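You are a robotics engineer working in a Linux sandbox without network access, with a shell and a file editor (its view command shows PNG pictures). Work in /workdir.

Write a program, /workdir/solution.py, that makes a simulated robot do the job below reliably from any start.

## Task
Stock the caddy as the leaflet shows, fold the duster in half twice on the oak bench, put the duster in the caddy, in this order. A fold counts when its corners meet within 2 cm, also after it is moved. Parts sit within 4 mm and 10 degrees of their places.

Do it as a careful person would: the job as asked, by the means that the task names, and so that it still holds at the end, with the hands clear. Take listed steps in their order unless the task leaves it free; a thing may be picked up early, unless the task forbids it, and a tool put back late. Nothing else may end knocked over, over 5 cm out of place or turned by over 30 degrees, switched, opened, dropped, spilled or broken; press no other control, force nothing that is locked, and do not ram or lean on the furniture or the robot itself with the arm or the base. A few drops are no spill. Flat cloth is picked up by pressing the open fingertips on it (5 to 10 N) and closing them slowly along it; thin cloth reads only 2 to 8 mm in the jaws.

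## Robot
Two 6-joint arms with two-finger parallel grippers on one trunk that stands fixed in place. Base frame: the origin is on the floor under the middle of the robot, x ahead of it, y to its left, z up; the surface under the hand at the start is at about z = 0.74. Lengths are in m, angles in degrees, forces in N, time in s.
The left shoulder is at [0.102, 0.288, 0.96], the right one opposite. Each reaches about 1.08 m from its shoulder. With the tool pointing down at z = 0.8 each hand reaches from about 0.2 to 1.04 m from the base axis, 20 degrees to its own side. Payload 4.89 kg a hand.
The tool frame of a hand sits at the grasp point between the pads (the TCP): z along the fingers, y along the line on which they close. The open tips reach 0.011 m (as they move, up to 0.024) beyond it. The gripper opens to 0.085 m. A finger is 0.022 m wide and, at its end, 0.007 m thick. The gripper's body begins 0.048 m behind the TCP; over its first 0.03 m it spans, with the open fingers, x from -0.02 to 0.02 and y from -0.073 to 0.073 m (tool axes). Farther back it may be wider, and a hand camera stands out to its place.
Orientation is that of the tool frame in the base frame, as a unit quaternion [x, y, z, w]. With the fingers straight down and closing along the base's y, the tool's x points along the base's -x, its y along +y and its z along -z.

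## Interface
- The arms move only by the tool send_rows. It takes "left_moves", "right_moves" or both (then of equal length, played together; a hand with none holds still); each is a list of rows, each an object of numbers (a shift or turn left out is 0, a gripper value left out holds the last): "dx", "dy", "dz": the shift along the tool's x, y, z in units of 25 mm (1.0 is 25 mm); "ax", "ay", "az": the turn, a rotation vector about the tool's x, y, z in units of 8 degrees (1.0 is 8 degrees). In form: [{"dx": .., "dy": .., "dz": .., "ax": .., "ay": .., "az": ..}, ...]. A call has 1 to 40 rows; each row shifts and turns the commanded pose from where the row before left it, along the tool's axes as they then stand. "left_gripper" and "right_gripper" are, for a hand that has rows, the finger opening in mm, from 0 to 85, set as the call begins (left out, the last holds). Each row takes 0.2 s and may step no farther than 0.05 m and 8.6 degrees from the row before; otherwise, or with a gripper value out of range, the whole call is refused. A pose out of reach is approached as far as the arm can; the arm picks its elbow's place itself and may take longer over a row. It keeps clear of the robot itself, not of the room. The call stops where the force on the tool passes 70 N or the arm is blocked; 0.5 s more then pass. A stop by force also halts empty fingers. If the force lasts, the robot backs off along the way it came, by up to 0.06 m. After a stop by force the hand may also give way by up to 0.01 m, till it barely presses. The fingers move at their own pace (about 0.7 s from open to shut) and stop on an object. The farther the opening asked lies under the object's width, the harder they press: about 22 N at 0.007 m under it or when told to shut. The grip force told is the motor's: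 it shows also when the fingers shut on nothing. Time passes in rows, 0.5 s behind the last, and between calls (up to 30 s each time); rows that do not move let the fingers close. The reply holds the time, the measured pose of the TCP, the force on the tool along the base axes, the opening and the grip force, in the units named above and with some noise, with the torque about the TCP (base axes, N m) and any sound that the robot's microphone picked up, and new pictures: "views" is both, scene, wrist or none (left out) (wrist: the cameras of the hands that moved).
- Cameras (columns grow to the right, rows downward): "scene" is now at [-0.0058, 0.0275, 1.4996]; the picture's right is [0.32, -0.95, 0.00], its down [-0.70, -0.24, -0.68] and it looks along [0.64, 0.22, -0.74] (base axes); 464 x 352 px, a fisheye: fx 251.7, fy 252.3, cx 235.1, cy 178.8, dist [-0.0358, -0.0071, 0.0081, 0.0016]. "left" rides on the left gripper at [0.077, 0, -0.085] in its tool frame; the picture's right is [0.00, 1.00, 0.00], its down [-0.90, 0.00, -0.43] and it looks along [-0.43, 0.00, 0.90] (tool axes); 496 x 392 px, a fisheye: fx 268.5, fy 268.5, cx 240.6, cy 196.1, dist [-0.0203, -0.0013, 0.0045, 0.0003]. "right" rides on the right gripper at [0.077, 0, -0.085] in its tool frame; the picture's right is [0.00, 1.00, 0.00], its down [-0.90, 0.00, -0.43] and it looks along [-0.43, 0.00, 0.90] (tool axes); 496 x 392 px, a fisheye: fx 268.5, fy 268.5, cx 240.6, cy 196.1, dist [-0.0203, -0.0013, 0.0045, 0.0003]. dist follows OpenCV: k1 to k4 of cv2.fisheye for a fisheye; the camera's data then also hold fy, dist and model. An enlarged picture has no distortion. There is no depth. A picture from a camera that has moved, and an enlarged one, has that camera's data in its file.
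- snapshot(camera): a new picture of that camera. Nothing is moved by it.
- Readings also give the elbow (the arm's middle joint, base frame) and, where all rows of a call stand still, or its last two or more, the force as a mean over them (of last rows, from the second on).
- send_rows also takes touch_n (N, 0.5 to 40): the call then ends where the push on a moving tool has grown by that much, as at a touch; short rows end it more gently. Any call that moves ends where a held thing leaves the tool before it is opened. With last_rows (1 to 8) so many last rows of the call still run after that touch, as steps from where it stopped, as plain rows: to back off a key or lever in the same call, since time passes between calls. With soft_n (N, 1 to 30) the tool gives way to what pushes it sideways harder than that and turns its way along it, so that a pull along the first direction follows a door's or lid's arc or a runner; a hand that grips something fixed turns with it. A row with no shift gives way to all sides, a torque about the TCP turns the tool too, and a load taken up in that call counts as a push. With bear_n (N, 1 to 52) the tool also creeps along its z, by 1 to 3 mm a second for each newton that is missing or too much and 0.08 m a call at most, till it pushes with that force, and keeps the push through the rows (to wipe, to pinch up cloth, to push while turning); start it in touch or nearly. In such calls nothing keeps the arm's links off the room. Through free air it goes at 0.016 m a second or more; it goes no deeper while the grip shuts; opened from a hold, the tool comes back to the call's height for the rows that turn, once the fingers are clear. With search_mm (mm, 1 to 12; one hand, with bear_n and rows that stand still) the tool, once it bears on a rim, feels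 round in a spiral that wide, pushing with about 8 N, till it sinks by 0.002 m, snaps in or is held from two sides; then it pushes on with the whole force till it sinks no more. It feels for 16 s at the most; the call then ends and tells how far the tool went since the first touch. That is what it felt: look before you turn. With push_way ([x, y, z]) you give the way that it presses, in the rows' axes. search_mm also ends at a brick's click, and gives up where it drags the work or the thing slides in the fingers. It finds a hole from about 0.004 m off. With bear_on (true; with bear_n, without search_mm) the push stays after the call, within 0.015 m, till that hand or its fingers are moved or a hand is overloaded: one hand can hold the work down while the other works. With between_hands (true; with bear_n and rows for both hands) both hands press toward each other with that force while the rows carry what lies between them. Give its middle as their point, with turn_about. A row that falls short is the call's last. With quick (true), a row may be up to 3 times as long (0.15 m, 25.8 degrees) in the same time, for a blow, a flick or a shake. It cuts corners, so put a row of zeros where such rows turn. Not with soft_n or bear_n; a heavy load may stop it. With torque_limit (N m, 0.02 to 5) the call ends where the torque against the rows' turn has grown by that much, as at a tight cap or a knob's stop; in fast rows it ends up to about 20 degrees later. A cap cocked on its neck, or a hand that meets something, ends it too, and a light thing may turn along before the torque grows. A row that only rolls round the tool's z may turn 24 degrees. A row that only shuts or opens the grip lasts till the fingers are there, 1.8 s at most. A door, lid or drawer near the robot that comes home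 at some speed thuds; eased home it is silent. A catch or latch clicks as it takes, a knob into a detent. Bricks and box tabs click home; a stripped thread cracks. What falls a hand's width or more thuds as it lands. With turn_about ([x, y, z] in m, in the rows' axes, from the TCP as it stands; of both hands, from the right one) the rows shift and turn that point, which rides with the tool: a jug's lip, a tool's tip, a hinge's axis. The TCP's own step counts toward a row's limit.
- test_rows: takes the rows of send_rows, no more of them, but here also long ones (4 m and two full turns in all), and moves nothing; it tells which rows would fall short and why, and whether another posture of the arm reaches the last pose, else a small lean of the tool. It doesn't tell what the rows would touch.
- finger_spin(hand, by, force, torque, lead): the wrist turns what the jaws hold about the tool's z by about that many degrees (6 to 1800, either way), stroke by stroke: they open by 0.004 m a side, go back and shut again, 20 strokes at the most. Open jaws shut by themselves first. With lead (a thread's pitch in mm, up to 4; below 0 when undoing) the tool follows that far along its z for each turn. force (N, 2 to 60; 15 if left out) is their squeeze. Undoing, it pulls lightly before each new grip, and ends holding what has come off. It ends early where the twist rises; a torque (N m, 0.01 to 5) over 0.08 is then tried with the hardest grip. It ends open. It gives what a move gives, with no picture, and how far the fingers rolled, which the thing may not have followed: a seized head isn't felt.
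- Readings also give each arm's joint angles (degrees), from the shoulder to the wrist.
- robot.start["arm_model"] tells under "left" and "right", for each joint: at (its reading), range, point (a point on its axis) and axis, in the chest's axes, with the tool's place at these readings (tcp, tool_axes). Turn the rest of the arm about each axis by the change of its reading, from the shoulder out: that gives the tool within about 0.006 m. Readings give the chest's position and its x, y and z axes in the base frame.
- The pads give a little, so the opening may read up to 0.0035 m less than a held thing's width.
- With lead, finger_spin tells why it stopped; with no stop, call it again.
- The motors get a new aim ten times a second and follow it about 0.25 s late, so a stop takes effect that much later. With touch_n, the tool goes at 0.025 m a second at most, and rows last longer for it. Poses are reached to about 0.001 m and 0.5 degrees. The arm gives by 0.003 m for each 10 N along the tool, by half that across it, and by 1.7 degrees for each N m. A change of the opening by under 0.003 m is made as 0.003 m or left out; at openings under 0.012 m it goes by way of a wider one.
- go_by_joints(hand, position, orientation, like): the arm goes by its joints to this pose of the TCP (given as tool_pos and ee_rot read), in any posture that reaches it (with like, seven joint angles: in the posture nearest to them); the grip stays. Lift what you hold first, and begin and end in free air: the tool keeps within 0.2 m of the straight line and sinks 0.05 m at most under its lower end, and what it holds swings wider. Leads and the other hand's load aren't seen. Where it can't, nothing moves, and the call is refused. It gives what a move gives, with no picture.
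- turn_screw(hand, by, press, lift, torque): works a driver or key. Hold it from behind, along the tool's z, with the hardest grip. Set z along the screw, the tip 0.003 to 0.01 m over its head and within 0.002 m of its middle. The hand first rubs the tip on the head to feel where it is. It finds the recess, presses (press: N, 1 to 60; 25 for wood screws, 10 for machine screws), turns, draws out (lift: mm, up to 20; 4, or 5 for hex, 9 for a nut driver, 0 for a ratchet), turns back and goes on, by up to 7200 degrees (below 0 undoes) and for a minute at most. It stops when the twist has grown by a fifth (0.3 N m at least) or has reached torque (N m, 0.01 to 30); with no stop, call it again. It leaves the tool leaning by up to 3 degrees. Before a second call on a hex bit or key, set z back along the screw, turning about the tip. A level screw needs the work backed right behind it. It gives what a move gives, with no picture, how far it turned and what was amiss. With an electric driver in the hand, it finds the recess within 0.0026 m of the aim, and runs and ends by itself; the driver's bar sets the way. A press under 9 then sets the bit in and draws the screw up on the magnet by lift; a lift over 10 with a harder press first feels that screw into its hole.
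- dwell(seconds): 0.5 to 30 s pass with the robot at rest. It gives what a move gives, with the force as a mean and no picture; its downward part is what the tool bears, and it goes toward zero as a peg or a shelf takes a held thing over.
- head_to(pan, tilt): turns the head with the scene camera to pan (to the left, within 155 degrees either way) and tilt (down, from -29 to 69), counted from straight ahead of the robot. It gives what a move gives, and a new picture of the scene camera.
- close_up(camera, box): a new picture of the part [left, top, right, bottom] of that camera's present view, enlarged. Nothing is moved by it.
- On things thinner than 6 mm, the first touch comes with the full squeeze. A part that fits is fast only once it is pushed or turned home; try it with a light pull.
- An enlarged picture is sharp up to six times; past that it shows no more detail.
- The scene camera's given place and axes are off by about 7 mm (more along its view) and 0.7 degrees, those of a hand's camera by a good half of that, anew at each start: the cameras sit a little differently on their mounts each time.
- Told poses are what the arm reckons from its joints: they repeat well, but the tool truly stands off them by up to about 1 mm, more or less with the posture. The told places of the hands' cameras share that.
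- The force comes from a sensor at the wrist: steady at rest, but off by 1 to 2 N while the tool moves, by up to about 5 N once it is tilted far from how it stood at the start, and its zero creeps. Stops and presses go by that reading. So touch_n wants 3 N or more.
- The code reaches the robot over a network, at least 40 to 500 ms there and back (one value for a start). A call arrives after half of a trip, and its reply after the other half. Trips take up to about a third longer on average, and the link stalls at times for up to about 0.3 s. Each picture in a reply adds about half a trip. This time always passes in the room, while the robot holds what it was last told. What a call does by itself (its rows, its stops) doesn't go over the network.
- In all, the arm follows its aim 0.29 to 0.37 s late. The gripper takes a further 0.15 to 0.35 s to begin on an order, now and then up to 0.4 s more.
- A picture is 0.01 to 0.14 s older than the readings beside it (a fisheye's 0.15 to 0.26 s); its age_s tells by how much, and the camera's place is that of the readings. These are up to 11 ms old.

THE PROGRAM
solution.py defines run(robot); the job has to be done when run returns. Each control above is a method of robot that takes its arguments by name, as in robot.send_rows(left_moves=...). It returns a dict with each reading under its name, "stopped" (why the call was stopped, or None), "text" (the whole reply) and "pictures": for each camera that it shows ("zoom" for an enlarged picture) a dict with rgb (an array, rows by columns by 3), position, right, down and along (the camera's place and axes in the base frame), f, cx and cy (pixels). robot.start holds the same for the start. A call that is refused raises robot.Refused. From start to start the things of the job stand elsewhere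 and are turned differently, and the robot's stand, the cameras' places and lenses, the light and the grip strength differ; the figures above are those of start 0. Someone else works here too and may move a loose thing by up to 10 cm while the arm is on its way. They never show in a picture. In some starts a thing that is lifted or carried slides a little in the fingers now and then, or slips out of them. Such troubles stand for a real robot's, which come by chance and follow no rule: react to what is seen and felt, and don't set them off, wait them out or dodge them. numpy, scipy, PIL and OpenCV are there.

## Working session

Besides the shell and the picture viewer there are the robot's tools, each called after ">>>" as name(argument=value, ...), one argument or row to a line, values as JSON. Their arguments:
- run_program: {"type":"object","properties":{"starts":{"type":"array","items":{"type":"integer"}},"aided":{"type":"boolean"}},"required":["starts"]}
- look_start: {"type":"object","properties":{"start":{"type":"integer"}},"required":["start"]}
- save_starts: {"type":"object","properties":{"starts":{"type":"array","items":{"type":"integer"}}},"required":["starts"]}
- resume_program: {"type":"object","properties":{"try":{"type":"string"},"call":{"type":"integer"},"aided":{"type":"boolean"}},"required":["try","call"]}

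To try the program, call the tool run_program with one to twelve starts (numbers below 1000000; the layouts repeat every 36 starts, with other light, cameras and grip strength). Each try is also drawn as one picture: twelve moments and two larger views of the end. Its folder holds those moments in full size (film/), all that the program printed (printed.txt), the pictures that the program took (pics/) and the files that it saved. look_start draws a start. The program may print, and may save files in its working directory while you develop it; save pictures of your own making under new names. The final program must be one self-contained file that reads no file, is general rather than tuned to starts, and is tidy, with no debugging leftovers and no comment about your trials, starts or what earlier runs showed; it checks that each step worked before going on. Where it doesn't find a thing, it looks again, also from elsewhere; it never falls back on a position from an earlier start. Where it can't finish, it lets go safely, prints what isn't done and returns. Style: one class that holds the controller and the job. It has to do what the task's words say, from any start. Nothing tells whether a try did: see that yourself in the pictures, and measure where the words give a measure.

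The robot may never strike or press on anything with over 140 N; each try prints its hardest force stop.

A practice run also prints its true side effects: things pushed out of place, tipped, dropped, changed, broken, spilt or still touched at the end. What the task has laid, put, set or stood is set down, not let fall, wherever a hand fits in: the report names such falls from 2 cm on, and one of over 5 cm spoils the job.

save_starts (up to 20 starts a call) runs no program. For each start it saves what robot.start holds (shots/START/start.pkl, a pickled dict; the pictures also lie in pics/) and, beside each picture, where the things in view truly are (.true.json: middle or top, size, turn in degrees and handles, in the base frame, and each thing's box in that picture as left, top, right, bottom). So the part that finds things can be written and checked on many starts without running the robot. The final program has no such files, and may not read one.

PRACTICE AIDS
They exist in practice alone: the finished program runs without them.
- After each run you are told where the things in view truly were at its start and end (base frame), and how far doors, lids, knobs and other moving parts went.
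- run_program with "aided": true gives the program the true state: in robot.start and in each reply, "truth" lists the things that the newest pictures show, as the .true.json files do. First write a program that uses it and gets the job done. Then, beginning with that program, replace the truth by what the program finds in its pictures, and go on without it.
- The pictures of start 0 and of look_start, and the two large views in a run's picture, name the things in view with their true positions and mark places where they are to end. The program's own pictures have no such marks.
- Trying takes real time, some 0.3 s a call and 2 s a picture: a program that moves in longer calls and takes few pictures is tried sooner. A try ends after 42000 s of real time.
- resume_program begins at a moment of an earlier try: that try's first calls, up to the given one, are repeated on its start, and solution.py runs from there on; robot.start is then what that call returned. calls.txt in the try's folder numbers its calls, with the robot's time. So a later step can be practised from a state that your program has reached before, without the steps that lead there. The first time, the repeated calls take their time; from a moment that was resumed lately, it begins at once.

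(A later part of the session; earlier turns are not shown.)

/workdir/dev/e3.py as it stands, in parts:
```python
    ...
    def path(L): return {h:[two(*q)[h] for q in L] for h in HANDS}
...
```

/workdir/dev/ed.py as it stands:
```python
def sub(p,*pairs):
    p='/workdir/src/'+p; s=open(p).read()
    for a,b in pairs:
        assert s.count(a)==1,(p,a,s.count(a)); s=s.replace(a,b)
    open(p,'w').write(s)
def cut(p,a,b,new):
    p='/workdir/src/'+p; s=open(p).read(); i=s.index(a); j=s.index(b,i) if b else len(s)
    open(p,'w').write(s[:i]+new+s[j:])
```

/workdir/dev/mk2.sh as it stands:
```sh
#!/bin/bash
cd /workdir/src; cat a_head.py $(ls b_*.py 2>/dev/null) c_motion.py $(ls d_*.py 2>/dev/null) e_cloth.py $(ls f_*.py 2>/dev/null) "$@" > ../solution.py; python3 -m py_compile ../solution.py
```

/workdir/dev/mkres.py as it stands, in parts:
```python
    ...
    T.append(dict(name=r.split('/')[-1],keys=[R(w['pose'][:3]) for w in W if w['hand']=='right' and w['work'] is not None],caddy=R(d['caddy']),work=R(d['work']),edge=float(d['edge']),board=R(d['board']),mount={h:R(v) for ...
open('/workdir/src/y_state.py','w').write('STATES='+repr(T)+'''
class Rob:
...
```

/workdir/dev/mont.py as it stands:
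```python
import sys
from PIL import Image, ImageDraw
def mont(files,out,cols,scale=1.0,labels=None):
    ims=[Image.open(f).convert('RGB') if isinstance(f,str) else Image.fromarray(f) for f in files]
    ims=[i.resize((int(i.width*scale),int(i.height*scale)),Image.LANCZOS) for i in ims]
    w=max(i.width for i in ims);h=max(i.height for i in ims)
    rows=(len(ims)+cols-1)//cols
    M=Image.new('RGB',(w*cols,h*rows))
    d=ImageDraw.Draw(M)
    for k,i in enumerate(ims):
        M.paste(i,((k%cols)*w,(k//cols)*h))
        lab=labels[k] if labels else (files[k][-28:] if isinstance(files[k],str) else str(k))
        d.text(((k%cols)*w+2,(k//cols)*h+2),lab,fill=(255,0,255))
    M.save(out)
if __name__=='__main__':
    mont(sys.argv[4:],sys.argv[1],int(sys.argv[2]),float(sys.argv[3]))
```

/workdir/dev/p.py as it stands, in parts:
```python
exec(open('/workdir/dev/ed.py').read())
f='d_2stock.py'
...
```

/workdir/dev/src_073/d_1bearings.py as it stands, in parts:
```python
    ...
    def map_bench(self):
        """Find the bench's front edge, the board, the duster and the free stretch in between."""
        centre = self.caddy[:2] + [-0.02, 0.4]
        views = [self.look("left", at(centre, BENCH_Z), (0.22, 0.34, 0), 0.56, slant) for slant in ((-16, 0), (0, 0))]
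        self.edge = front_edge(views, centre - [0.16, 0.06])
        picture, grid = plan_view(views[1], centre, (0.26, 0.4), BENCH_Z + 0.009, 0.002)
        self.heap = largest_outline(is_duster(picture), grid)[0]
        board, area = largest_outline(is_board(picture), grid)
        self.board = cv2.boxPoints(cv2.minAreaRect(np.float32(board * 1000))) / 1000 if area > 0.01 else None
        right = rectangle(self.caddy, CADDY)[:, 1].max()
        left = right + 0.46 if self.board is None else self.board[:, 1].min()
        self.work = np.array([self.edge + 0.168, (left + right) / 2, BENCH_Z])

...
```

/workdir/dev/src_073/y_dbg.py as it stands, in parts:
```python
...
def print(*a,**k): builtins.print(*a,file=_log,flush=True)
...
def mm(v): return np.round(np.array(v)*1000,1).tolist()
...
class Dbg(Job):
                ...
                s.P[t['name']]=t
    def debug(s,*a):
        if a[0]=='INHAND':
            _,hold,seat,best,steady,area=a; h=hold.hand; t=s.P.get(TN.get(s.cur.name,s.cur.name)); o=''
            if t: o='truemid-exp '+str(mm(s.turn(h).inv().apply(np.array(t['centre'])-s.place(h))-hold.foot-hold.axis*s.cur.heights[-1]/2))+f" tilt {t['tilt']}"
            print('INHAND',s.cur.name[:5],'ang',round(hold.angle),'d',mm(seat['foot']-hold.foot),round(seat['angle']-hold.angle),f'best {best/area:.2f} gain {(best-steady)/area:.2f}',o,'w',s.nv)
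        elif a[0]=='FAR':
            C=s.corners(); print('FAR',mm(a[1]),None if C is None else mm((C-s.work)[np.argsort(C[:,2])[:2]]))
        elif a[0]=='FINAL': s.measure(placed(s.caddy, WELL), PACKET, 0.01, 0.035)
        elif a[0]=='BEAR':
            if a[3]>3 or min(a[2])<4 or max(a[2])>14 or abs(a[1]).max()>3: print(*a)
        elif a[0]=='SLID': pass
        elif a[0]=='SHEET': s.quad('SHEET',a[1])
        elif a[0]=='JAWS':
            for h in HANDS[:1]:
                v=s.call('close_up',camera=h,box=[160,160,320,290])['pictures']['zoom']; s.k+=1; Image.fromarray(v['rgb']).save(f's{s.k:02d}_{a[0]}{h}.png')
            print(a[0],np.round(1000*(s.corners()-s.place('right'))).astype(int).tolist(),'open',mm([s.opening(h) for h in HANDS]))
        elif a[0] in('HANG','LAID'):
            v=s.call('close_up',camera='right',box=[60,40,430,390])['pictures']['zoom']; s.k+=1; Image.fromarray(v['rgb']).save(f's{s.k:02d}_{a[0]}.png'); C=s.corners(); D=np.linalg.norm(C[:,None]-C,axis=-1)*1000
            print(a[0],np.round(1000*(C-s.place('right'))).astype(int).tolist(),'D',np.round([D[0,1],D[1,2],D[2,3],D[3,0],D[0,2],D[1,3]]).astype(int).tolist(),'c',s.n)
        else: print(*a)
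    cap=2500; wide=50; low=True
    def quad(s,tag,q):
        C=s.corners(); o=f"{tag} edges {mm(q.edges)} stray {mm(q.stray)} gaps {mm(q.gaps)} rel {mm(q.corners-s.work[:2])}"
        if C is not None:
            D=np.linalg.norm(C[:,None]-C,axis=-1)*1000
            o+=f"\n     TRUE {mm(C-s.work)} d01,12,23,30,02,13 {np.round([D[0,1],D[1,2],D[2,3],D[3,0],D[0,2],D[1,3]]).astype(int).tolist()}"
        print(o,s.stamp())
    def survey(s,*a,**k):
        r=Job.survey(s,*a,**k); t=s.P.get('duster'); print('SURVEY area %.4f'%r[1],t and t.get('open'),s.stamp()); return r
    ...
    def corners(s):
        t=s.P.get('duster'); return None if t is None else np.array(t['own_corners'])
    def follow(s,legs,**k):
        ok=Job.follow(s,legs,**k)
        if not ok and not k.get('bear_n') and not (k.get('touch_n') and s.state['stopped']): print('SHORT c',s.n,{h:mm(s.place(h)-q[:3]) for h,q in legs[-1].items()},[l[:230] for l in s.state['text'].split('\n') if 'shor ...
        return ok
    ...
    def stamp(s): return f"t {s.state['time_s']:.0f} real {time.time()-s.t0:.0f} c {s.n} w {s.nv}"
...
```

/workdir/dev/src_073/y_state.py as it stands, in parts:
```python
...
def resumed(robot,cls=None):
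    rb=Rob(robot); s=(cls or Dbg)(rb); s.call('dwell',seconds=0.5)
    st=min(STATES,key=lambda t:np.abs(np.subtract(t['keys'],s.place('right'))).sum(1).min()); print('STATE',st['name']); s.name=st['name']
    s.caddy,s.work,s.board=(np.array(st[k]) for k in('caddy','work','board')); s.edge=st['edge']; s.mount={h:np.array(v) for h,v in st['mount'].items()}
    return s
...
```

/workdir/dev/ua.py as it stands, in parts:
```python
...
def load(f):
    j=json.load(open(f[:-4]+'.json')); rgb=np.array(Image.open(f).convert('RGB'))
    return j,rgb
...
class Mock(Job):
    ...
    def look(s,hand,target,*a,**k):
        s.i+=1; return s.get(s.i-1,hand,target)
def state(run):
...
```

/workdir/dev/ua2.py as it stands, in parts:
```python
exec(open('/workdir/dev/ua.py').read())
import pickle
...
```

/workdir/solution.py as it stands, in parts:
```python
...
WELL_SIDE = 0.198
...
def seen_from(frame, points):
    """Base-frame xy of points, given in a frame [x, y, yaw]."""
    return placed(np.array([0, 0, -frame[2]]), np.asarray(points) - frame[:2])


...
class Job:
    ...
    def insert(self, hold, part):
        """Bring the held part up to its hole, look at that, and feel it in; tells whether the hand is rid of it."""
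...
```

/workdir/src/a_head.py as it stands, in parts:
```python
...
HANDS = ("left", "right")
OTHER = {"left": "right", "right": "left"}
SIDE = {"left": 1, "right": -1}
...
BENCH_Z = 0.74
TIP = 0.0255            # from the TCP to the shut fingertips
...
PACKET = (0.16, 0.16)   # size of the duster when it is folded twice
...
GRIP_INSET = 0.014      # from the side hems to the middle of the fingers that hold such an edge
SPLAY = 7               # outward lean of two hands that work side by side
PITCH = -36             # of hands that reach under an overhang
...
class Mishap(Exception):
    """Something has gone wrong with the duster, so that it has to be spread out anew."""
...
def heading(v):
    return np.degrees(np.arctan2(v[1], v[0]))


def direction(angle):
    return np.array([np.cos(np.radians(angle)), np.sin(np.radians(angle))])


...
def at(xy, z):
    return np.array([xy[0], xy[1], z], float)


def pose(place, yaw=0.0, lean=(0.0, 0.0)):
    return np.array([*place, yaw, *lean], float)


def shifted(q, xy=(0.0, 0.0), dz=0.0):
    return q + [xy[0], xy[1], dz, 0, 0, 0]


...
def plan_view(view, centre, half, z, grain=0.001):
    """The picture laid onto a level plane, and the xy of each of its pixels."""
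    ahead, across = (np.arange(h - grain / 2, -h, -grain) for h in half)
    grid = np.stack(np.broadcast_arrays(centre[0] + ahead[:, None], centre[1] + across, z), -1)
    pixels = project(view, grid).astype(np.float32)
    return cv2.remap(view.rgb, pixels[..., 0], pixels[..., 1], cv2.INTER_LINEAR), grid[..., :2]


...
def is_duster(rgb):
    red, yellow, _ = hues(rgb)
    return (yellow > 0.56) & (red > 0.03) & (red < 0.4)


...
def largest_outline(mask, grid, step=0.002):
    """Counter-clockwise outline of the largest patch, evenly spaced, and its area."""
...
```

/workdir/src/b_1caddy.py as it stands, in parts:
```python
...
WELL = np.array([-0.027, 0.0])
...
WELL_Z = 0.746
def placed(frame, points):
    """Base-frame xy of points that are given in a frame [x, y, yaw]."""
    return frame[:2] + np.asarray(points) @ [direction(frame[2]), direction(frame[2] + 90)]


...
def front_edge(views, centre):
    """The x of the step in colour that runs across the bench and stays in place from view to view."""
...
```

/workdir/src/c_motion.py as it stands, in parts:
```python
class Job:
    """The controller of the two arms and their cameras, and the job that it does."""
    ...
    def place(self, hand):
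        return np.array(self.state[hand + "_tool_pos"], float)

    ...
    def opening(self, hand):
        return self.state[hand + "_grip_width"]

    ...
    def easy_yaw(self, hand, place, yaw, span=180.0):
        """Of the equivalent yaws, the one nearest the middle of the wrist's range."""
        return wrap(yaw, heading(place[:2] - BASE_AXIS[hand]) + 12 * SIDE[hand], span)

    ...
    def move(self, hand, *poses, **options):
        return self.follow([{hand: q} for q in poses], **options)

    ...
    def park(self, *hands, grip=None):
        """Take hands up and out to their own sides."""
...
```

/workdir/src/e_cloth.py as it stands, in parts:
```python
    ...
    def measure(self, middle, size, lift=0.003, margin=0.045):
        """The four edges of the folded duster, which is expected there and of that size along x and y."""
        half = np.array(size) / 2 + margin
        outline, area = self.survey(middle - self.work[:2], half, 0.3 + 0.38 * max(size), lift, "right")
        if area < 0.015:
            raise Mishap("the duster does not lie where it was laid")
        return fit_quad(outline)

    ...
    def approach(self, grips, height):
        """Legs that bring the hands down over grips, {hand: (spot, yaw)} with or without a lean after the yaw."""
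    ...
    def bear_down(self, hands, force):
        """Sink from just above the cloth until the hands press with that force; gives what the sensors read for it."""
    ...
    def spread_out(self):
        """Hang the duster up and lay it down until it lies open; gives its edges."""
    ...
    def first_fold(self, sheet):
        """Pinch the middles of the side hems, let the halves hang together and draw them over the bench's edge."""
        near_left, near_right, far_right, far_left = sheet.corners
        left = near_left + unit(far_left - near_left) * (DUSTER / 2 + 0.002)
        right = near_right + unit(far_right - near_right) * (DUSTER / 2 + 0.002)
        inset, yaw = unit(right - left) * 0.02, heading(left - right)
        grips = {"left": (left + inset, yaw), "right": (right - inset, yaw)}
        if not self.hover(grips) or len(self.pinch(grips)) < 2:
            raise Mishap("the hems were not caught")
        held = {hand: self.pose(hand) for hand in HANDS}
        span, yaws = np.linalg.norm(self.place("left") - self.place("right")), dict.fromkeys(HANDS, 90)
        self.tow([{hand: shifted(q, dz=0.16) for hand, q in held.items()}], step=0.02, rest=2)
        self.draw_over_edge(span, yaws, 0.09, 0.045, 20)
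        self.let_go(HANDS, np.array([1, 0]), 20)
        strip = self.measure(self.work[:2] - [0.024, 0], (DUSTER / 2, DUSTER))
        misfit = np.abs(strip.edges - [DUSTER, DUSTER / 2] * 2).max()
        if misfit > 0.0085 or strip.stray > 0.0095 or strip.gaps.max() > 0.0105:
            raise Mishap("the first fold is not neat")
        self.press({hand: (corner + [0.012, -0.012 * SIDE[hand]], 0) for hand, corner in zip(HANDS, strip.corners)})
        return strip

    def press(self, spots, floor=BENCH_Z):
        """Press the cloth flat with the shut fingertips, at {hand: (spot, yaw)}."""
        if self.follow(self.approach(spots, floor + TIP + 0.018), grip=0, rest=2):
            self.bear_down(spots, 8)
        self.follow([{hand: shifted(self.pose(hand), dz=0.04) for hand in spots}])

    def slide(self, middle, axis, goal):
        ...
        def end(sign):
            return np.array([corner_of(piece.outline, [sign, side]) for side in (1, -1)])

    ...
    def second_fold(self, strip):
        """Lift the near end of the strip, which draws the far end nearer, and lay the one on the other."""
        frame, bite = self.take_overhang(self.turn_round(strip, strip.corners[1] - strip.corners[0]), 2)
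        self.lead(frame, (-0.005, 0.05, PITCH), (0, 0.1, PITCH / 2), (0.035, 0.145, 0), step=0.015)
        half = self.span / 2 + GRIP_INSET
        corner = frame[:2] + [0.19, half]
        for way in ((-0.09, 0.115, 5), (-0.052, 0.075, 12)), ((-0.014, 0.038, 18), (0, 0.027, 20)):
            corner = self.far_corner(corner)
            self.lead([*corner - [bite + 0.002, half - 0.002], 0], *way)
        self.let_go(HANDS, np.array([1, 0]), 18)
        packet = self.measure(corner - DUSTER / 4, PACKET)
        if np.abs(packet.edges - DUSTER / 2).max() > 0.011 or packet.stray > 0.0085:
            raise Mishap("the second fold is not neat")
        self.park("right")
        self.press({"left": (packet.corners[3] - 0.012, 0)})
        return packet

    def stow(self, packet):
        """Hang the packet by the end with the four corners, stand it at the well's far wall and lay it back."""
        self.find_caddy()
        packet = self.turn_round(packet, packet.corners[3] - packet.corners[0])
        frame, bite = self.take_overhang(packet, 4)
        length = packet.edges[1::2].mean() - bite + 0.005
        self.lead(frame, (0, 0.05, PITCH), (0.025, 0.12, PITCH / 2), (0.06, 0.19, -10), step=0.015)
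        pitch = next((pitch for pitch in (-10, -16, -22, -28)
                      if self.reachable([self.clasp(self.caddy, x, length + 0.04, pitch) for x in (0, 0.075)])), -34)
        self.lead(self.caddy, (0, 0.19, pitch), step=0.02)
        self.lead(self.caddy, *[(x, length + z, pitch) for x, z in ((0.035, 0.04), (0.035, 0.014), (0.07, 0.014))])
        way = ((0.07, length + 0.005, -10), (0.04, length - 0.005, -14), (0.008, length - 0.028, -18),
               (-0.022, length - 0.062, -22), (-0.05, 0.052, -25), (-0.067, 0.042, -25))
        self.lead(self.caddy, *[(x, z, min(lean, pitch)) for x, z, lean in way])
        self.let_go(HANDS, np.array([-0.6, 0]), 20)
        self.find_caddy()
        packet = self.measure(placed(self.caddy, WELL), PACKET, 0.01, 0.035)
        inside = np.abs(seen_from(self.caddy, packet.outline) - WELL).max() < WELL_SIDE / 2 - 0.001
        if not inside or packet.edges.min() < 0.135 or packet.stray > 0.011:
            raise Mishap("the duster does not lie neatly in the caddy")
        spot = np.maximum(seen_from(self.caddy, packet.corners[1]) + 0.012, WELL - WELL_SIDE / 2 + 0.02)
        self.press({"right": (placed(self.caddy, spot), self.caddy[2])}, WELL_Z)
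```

```bash
cd /workdir && python3 - <<'EOF'
exec(open('/workdir/dev/ed.py').read())
sub('d_1bearings.py',("""        self.edge = front_edge(views, centre - [0.16, 0.06])
""","""        if self.work is None:       # later on, a straight hem of the duster might pass for the edge
            self.edge = front_edge(views, centre - [0.16, 0.06])
"""))
sub('e_cloth.py',("packet.stray > 0.0085:","packet.stray > 0.0055:"),("packet.edges.min() < 0.135 or packet.stray > 0.011:","packet.edges.min() < 0.145 or packet.stray > 0.0055:"))
s=open('/workdir/src/y_dbg.py').read()
a=s.index('    def debug(s,*a):'); b=s.index('    cap=2500')
s=s[:a]+'''    def spread_out(s):
        q=Job.spread_out(s); s.quad('SHEET',q); return q
    def take_overhang(s,*a):
        try: return Job.take_overhang(s,*a)
        finally: print('JAWS open',mm([s.opening(h) for h in HANDS]))
    def debug(s,tag): s.measure(placed(s.caddy, WELL), PACKET, 0.01, 0.035)
'''+s[b:]
open('/workdir/src/y_dbg.py','w').write(s)
EOF
cat > dev/mkres2.py <<'EOF'
# y_state.py for resuming ONE unaided try
exec(open('/workdir/dev/ua.py').read())
m=state(sys.argv[1]); R=lambda a:np.round(a,5).tolist()
T=[dict(name=sys.argv[1],keys=[[0,0,0]],caddy=R(m.caddy),work=R(m.work),edge=float(m.edge),board=R(m.board),mount={h:R(v) for h,v in m.mount.items()})]
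s=open('/workdir/src/y_state.py').read(); open('/workdir/src/y_state.py','w').write('STATES='+repr(T)+s[s.index('\n'):])
EOF
bash dev/mk2.sh; python3 dev/mkres2.py 074_start291
cat > src/z3.py <<'EOF'
def side(s,tag,corner):
    for hand,sl,d in (('right',65,0.22),('left',65,0.22)):
        v=s.look(hand,at(corner,0.755),(0.04,0.04,0.03),d,(0,sl),-90); s.k+=1; Image.fromarray(v.rgb).save(f's{s.k:02d}_{tag}.png')
    C=s.corners(); print(tag,mm(C-at(corner,WELL_Z)),'maxd',round(1000*np.linalg.norm(C[:,None]-C,axis=-1).max(),1),s.stamp())
def smooth(s,hand,corner,outward,floor,h=0.009,end=0.010):
    yaw=s.easy_yaw(hand,corner,heading(outward)+90); s.park(OTHER[hand])
    s.follow(s.approach({hand:(corner-0.045*outward,yaw)},floor+TIP+h),grip=0)
    s.move(hand,pose(at(corner-end*outward,floor+TIP+h),yaw),step=0.005,rest=2); print('F',s.state[hand+'_wrist_force'])
    s.bear_down([hand],8); print('Z',mm(s.place(hand)[2]-floor-TIP))
    s.move(hand,shifted(s.pose(hand),dz=0.04))
def run(robot):
    s=resumed(robot); s.cap=s.state['time_s']+600
    try:
        packet=s.measure(s.work[:2]+[-0.08,-0.11],(0.3,0.3)); packet=s.measure(packet.corners.mean(0),PACKET)
        s.park("right"); s.press({"left": (packet.corners[3] - 0.012, 0)})
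        s.press=lambda *a:None
        s.stow(packet); del s.press
        q=s.measure(placed(s.caddy, WELL), PACKET, 0.01, 0.035); c=q.corners[1]; out=direction(s.caddy[2]-135)
        side(s,'before',c)
        smooth(s,'right',c,out,WELL_Z); side(s,'after1',c)
        smooth(s,'right',c,out,WELL_Z,0.006,0.004); side(s,'after2',c)
        smooth(s,'right',c,out,WELL_Z,0.006,0.02); side(s,'after3',c)
        s.debug('FINAL')
    except Exception: print(traceback.format_exc()[-400:])
EOF
bash dev/mk2.sh y_dbg.py y_state.py z3.py; sed -n 1082,1086p runs/074_start291/calls.txt
```

```text
1082 2045.2 s send_rows
1083 2049.3 s send_rows
1084 2049.4 s close_up
1085 2053.3 s send_rows
1086 2057.6 s send_rows
```

>>> resume_program(
  try="074_start291",
  call=1084,
  aided=true,
)

```text
start 291: the program ran to its end; ended at 2278 s after 91 calls; force stops 0; side effects: none; picture: runs/075_start291/film.png
truly, at the start (base frame, m): stubby brush middle [0.761, 0.425, 0.752], turned -92.0 degrees; air puffer middle [0.623, 0.42, 0.795], turned -4.0 degrees; cleaner bottle middle [0.509, 0.29, 0.754], turned -2.0 degrees; swab tube middle [0.555, 0.484, 0.783], turned 78.0 degrees; duster middle [0.614, 0.087, 0.759], its own corners [[0.54, 0.021, 0.741], [0.505, 0.121, 0.741], [0.723, 0.087, 0.759], [0.638, 0.004, 0.741]], 26% lying open; oak bench top [0.728, 0.08, 0.74], turned -90.0 degrees; caddy top [0.571, -0.225, 0.746], turned -90.0 degrees; cleaning job board middle [0.598, 0.415, 0.744], turned -90.0 degrees; caddy middle [0.598, -0.225, 0.755], turned -90.0 degrees; leaflet middle [0.891, 0.15, 0.873], turned -87.0 degrees
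truly, at the end (base frame, m): stubby brush middle [0.7, -0.151, 0.791], turned -90.0 degrees; air puffer middle [0.7, -0.202, 0.8], turned -47.0 degrees; cleaner bottle middle [0.701, -0.256, 0.79], turned 64.0 degrees; swab tube middle [0.701, -0.304, 0.788], turned 64.0 degrees; duster middle [0.569, -0.23, 0.75], its own corners [[0.49, -0.304, 0.757], [0.496, -0.305, 0.753], [0.5, -0.296, 0.771], [0.493, -0.298, 0.759]], 27% lying open; oak bench top [0.728, 0.08, 0.74], turned -90.0 degrees; caddy top [0.571, -0.226, 0.746], turned -90.0 degrees; caddy middle [0.598, -0.226, 0.755], turned -90.0 degrees; cleaning job board middle [0.598, 0.415, 0.744], turned -90.0 degrees
truly, parts that move: door lever turns from 0 (shut) to 40 (open) degrees: -0 at the start, -0 to -0 on the way, -0 at the end
```

```bash
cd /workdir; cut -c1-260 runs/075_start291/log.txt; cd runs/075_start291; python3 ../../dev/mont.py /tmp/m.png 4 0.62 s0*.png
```

```text
STATE 074_start291
SURVEY area 0.0260 None t 2053 real 4011 c 3 w 1
MEASURE run edges [161.7, 159.8, 161.9, 162.0] stray 2.7 gaps [3.7, 3.0, 1.9, 1.4] rel [[-79.8, -15.3], [-75.7, -176.9], [84.0, -177.2], [82.2, -15.3]]
     TRUE [[77.6, -17.8, 14.0], [69.6, -17.8, 9.0], [65.6, -24.8, 27.0], [76.6, -22.8, 17.0]] d01,12,23,30,02,13 [9, 20, 15, 6, 19, 12] t 2053 real 4011 c 3 w 1
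SURVEY area 0.0257 None t 2055 real 4013 c 5 w 2
MEASURE run edges [160.0, 157.3, 161.3, 162.1] stray 1.5 gaps [3.0, 2.2, 0.0, 0.8] rel [[-81.5, -15.8], [-75.9, -175.7], [81.4, -176.4], [80.7, -15.1]]
     TRUE [[77.6, -17.8, 14.0], [69.6, -17.8, 9.0], [65.6, -24.8, 27.0], [76.6, -22.8, 17.0]] d01,12,23,30,02,13 [9, 20, 15, 6, 19, 12] t 2055 real 4013 c 5 w 2
CADDY [ 0.5979 -0.2259  0.    ] [0.598, -0.226, 0.755] t 2074 real 4055 c 13 w 3
   truth: duster [0.579, 0.009, 0.744] tilt None yaw None c 17
SURVEY area 0.0257 None t 2098 real 4147 c 20 w 4
MEASURE turn_round edges [160.7, 161.6, 160.0, 159.4] stray 2.0 gaps [1.5, 1.1, 2.4, 2.5] rel [[-78.9, -20.3], [-71.5, -180.8], [90.1, -175.9], [80.4, -16.2]]
     TRUE [[-70.4, -180.8, 10.0], [-62.4, -180.8, 6.0], [-60.4, -169.8, 24.0], [-69.4, -175.8, 14.0]] d01,12,23,30,02,13 [9, 21, 15, 6, 20, 12] t 2098 real 4147 c 20 w 4
   truth: duster [0.466, 0.002, 0.744] tilt None yaw None c 24
SURVEY area 0.0257 None t 2115 real 4211 c 27 w 5
MEASURE jut_out edges [161.7, 161.5, 159.8, 158.5] stray 1.4 gaps [1.4, 0.7, 2.1, 2.3] rel [[-189.8, -24.6], [-187.1, -186.3], [-25.7, -184.0], [-31.2, -24.3]]
     TRUE [[-186.4, -185.8, 6.0], [-178.4, -183.8, 4.0], [-178.4, -175.8, 23.0], [-186.4, -179.8, 11.0]] d01,12,23,30,02,13 [8, 21, 15, 8, 21, 11] t 2115 real 4211 c 27 w 5
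   truth: duster [0.46, 0.003, 0.746] tilt None yaw None c 36
JAWS open [4.1, 5.9]
   truth: duster [0.473, 0.001, 0.876] tilt None yaw None c 37
   truth: duster [0.601, -0.23, 0.877] tilt None yaw None c 39
   truth: duster [0.666, -0.229, 0.842] tilt None yaw None c 40
   truth: duster [0.575, -0.229, 0.762] tilt None yaw None c 41
   truth: duster [0.572, -0.229, 0.753] tilt None yaw None c 42
   truth: duster [0.57, -0.228, 0.75] tilt None yaw None c 43
CADDY [ 0.5979 -0.2259  0.    ] [0.598, -0.226, 0.755] t 2164 real 4408 c 47 w 6
SURVEY area 0.0253 None t 2167 real 4411 c 49 w 7
MEASURE stow edges [159.7, 161.1, 158.6, 156.6] stray 2.2 gaps [2.4, 1.0, 1.8, 1.4] rel [[-80.4, -252.7], [-85.0, -412.3], [76.0, -417.7], [76.0, -259.1]]
     TRUE [[-85.4, -411.8, 19.0], [-79.4, -412.8, 14.0], [-65.4, -400.8, 31.0], [-83.4, -406.8, 20.0]] d01,12,23,30,02,13 [8, 25, 22, 5, 26, 9] t 2167 real 4411 c 49 w 7
SURVEY area 0.0253 None t 2169 real 4414 c 51 w 8
MEASURE run edges [159.8, 161.1, 158.6, 156.6] stray 2.2 gaps [2.5, 0.9, 1.8, 1.4] rel [[-80.4, -252.4], [-85.1, -412.1], [76.0, -417.6], [76.0, -259.0]]
     TRUE [[-85.4, -411.8, 19.0], [-79.4, -412.8, 14.0], [-65.4, -400.8, 31.0], [-83.4, -406.8, 20.0]] d01,12,23,30,02,13 [8, 25, 22, 5, 26, 9] t 2169 real 4414 c 51 w 8
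before [[-0.3, 0.4, 13.0], [5.7, -0.6, 8.0], [19.7, 11.4, 25.0], [1.7, 5.4, 14.0]] maxd 25.8 t 2184 real 4429 c 56 w 10
F [0.4, 0.8, -0.8]
Z 2.6
after1 [[-1.3, 0.4, 12.0], [4.7, -1.6, 7.0], [14.7, 9.4, 26.0], [1.7, 5.4, 14.0]] maxd 24.1 t 2212 real 4478 c 66 w 12
F [0.2, 0.4, -0.6]
Z 1.9
after2 [[-1.3, -0.6, 11.0], [4.7, -1.6, 7.0], [9.7, 7.4, 25.0], [1.7, 5.4, 13.0]] maxd 20.7 t 2241 real 4522 c 76 w 14
F [0.6, 0.6, -1.0]
Z 2.8
after3 [[-2.3, -2.6, 11.0], [3.7, -3.6, 7.0], [7.7, 5.4, 25.0], [0.7, 3.4, 13.0]] maxd 20.5 t 2269 real 4565 c 86 w 16
SURVEY area 0.0253 None t 2278 real 4573 c 89 w 17
MEASURE debug edges [159.1, 161.2, 158.4, 157.2] stray 2.2 gaps [2.8, 1.5, 2.1, 1.5] rel [[-82.6, -254.9], [-86.4, -413.9], [74.8, -419.1], [74.6, -260.6]]
     TRUE [[-87.4, -414.8, 17.0], [-81.4, -415.8, 13.0], [-77.4, -406.8, 31.0], [-84.4, -408.8, 19.0]] d01,12,23,30,02,13 [7, 21, 14, 7, 19, 10] t 2278 real 4573 c 89 w 17
```

View /tmp/m.png

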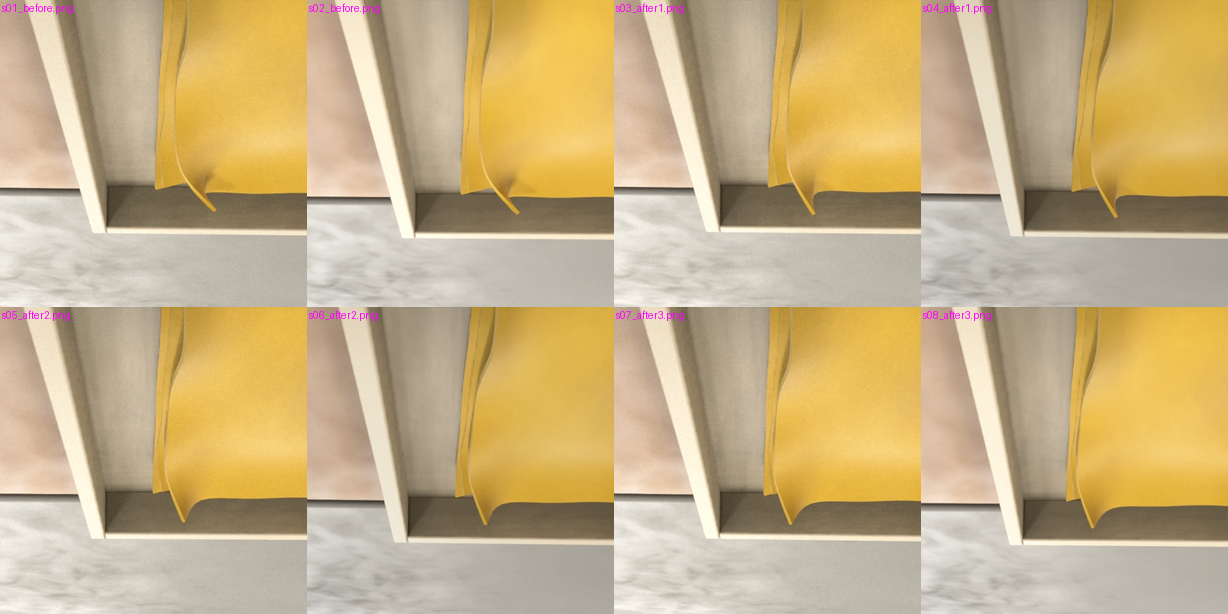

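```bash
cd /workdir; python3 - <<'EOF'
exec(open('/workdir/dev/ed.py').read())
sub('e_cloth.py',("""        self.press({hand: (corner + [0.012, -0.012 * SIDE[hand]], 0) for hand, corner in zip(HANDS, strip.corners)})
        return strip

    def press(self, spots, floor=BENCH_Z):
        \"\"\"Press the cloth flat with the shut fingertips, at {hand: (spot, yaw)}.\"\"\"
        if self.follow(self.approach(spots, floor + TIP + 0.018), grip=0, rest=2):
            self.bear_down(spots, 8)
        self.follow([{hand: shifted(self.pose(hand), dz=0.04) for hand in spots}])
""","""        spots = {hand: (corner + [0.012, -0.012 * SIDE[hand]], 0) for hand, corner in zip(HANDS, strip.corners)}
        self.press(self.approach(spots, BENCH_Z + TIP + 0.018))
        return strip

    def press(self, legs):
        \"\"\"Follow legs with the fingers shut, and press the cloth flat where they end.\"\"\"
        hands = list(legs[-1])
        if self.follow(legs, grip=0, rest=2):
            self.bear_down(hands, 8)
        self.follow([{hand: shifted(self.pose(hand), dz=0.04) for hand in hands}])

    def smooth(self, hand, corner, outward, floor):
        \"\"\"Stroke out to the four corners of the packet, which unrolls their tips, and press them flat.\"\"\"
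        yaw, height = self.easy_yaw(hand, corner, outward + 90), floor + TIP + 0.007
        spots = [corner - reach * direction(outward) for reach in np.linspace(0.045, 0.005, 9)]
        self.park(OTHER[hand])
        self.press(self.approach({hand: (spots[0], yaw)}, height + 0.012)
                   + [{hand: pose(at(spot, height), yaw)} for spot in spots])

    def corner_height(self, corner, floor):
        \"\"\"How high the four corners stand at the packet's near right, by their outline as seen from the side.\"\"\"
        view = self.look("left", at(corner, floor + 0.009), (0.04, 0.04, 0.03), 0.22, (0, 65), -90)
        picture, grid = plan_view(view, corner + [0.01, -0.02], (0.022, 0.06), floor)
        outline, area = largest_outline(is_duster(picture), grid)
        if area < 0.0005:
            raise Mishap("the corners are not where they should be")
        shade = outline[:, 1].min()
        return (view.place[2] - floor) * (corner[1] - shade) / (view.place[1] - shade)
"""),
("""        self.park("right")
        self.press({"left": (packet.corners[3] - 0.012, 0)})
""","""        self.smooth("left", packet.corners[3], 45, BENCH_Z)
"""),
("""        frame, bite = self.take_overhang(packet, 4)
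""","""        if self.corner_height(packet.corners[1], BENCH_Z) > CURL + 0.002:
            raise Mishap("a corner has curled up")
        frame, bite = self.take_overhang(packet, 4)
"""),
("""        packet = self.measure(placed(self.caddy, WELL), PACKET, 0.01, 0.035)
        inside = np.abs(seen_from(self.caddy, packet.outline) - WELL).max() < WELL_SIDE / 2 - 0.001
        if not inside or packet.edges.min() < 0.145 or packet.stray > 0.0055:
            raise Mishap("the duster does not lie neatly in the caddy")
        spot = np.maximum(seen_from(self.caddy, packet.corners[1]) + 0.012, WELL - WELL_SIDE / 2 + 0.02)
        self.press({"right": (placed(self.caddy, spot), self.caddy[2])}, WELL_Z)
""","""        corner = np.maximum(seen_from(self.caddy, self.stowed().corners[1]), WELL - WELL_SIDE / 2 + 0.015)
        self.smooth("right", placed(self.caddy, corner), self.caddy[2] - 135, WELL_Z)
        if self.corner_height(self.stowed().corners[1], WELL_Z) > CURL:
            raise Mishap("a corner has curled up in the caddy")

    def stowed(self):
        \"\"\"The edges of the packet, if it lies square and wholly in the well.\"\"\"
        packet = self.measure(placed(self.caddy, WELL), PACKET, 0.01, 0.035)
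        inside = np.abs(seen_from(self.caddy, packet.outline) - WELL).max() < WELL_SIDE / 2 - 0.001
        if not inside or packet.edges.min() < 0.145 or packet.stray > 0.0055:
            raise Mishap("the duster does not lie neatly in the caddy")
        return packet
"""))
sub('a_head.py',("""SPLAY = 7 ""","""CURL = 0.0175           # four corners that stand higher than this may be over 2 cm apart
SPLAY = 7 """))
EOF
bash dev/mk2.sh; python3 - <<'EOF'
import sys,pickle; sys.path.insert(0,'/workdir')
from solution import *
work=np.array([0.5774,0.1108]); 
for n,c in ((9,(-85.1,-412.1)),(10,(-85.1,-412.1)),(11,(-85.3,-412.3)),(12,(-85.3,-412.3)),(13,(-85.5,-412.6)),(14,(-85.5,-412.6)),(15,(-86.4,-413.9)),(16,(-86.4,-413.9))):
    d=pickle.load(open(f'/workdir/runs/075_start291/w{n:03d}.pkl','rb')); v=SimpleNamespace(**d['view']); v.rgb=cv2.imdecode(v.rgb,1)
    class M(Job):
        def __init__(s): pass
        def look(s,*a): return v
    print(n,d['hand'],round(1000*M().corner_height(d['work'][:2]+np.array(c)/1000,WELL_Z),1),d['pose'].round(3),v.place.round(3))
EOF
```

```text
9 right 20.7 [ 4.9300e-01 -2.1500e-01  8.6600e-01 -8.9908e+01  3.9000e-02  5.6283e+01] [ 0.493 -0.097  0.85 ]
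10 left 21.8 [ 4.9500e-01 -2.1600e-01  8.6900e-01 -8.9908e+01 -4.6000e-02  5.6936e+01] [ 0.493 -0.109  0.853]
11 right 21.8 [  0.492  -0.215   0.865 -89.816  -0.175  56.464] [ 0.493 -0.097  0.848]
12 left 23.2 [  0.491  -0.215   0.867 -89.816   0.331  56.684] [ 0.489 -0.108  0.85 ]
13 right 22.4 [  0.492  -0.215   0.865 -89.908  -0.214  56.574] [ 0.493 -0.097  0.848]
14 left 23.2 [ 4.9100e-01 -2.1600e-01  8.6600e-01 -8.9540e+01  2.6000e-02  5.6645e+01] [ 0.489 -0.109  0.85 ]
15 right 22.4 [  0.492  -0.216   0.865 -89.908   0.292  56.574] [ 0.493 -0.098  0.848]
16 left 23.5 [ 4.9100e-01 -2.1600e-01  8.6800e-01 -8.9816e+01  7.8000e-02  5.6755e+01] [ 0.49  -0.109  0.852]
```

```bash
cd /workdir && sed -i 's/^CURL = 0.0175           #/CURL = 0.017            #/' src/a_head.py && bash dev/mk2.sh && awk 'length>120{print FILENAME":"FNR": "length}' solution.py; grep -n "^CURL" solution.py; grep -n "self.press(\|self.smooth(" solution.py; cp solution.py dev/solution_076.py
```

```text
30:CURL = 0.017            # four corners that stand higher than this may be over 2 cm apart
1289:        self.press(self.approach(spots, BENCH_Z + TIP + 0.018))
1304:        self.press(self.approach({hand: (spots[0], yaw)}, height + 0.012)
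1424:        self.smooth("left", packet.corners[3], 45, BENCH_Z)
1446:        self.smooth("right", placed(self.caddy, corner), self.caddy[2] - 135, WELL_Z)
```

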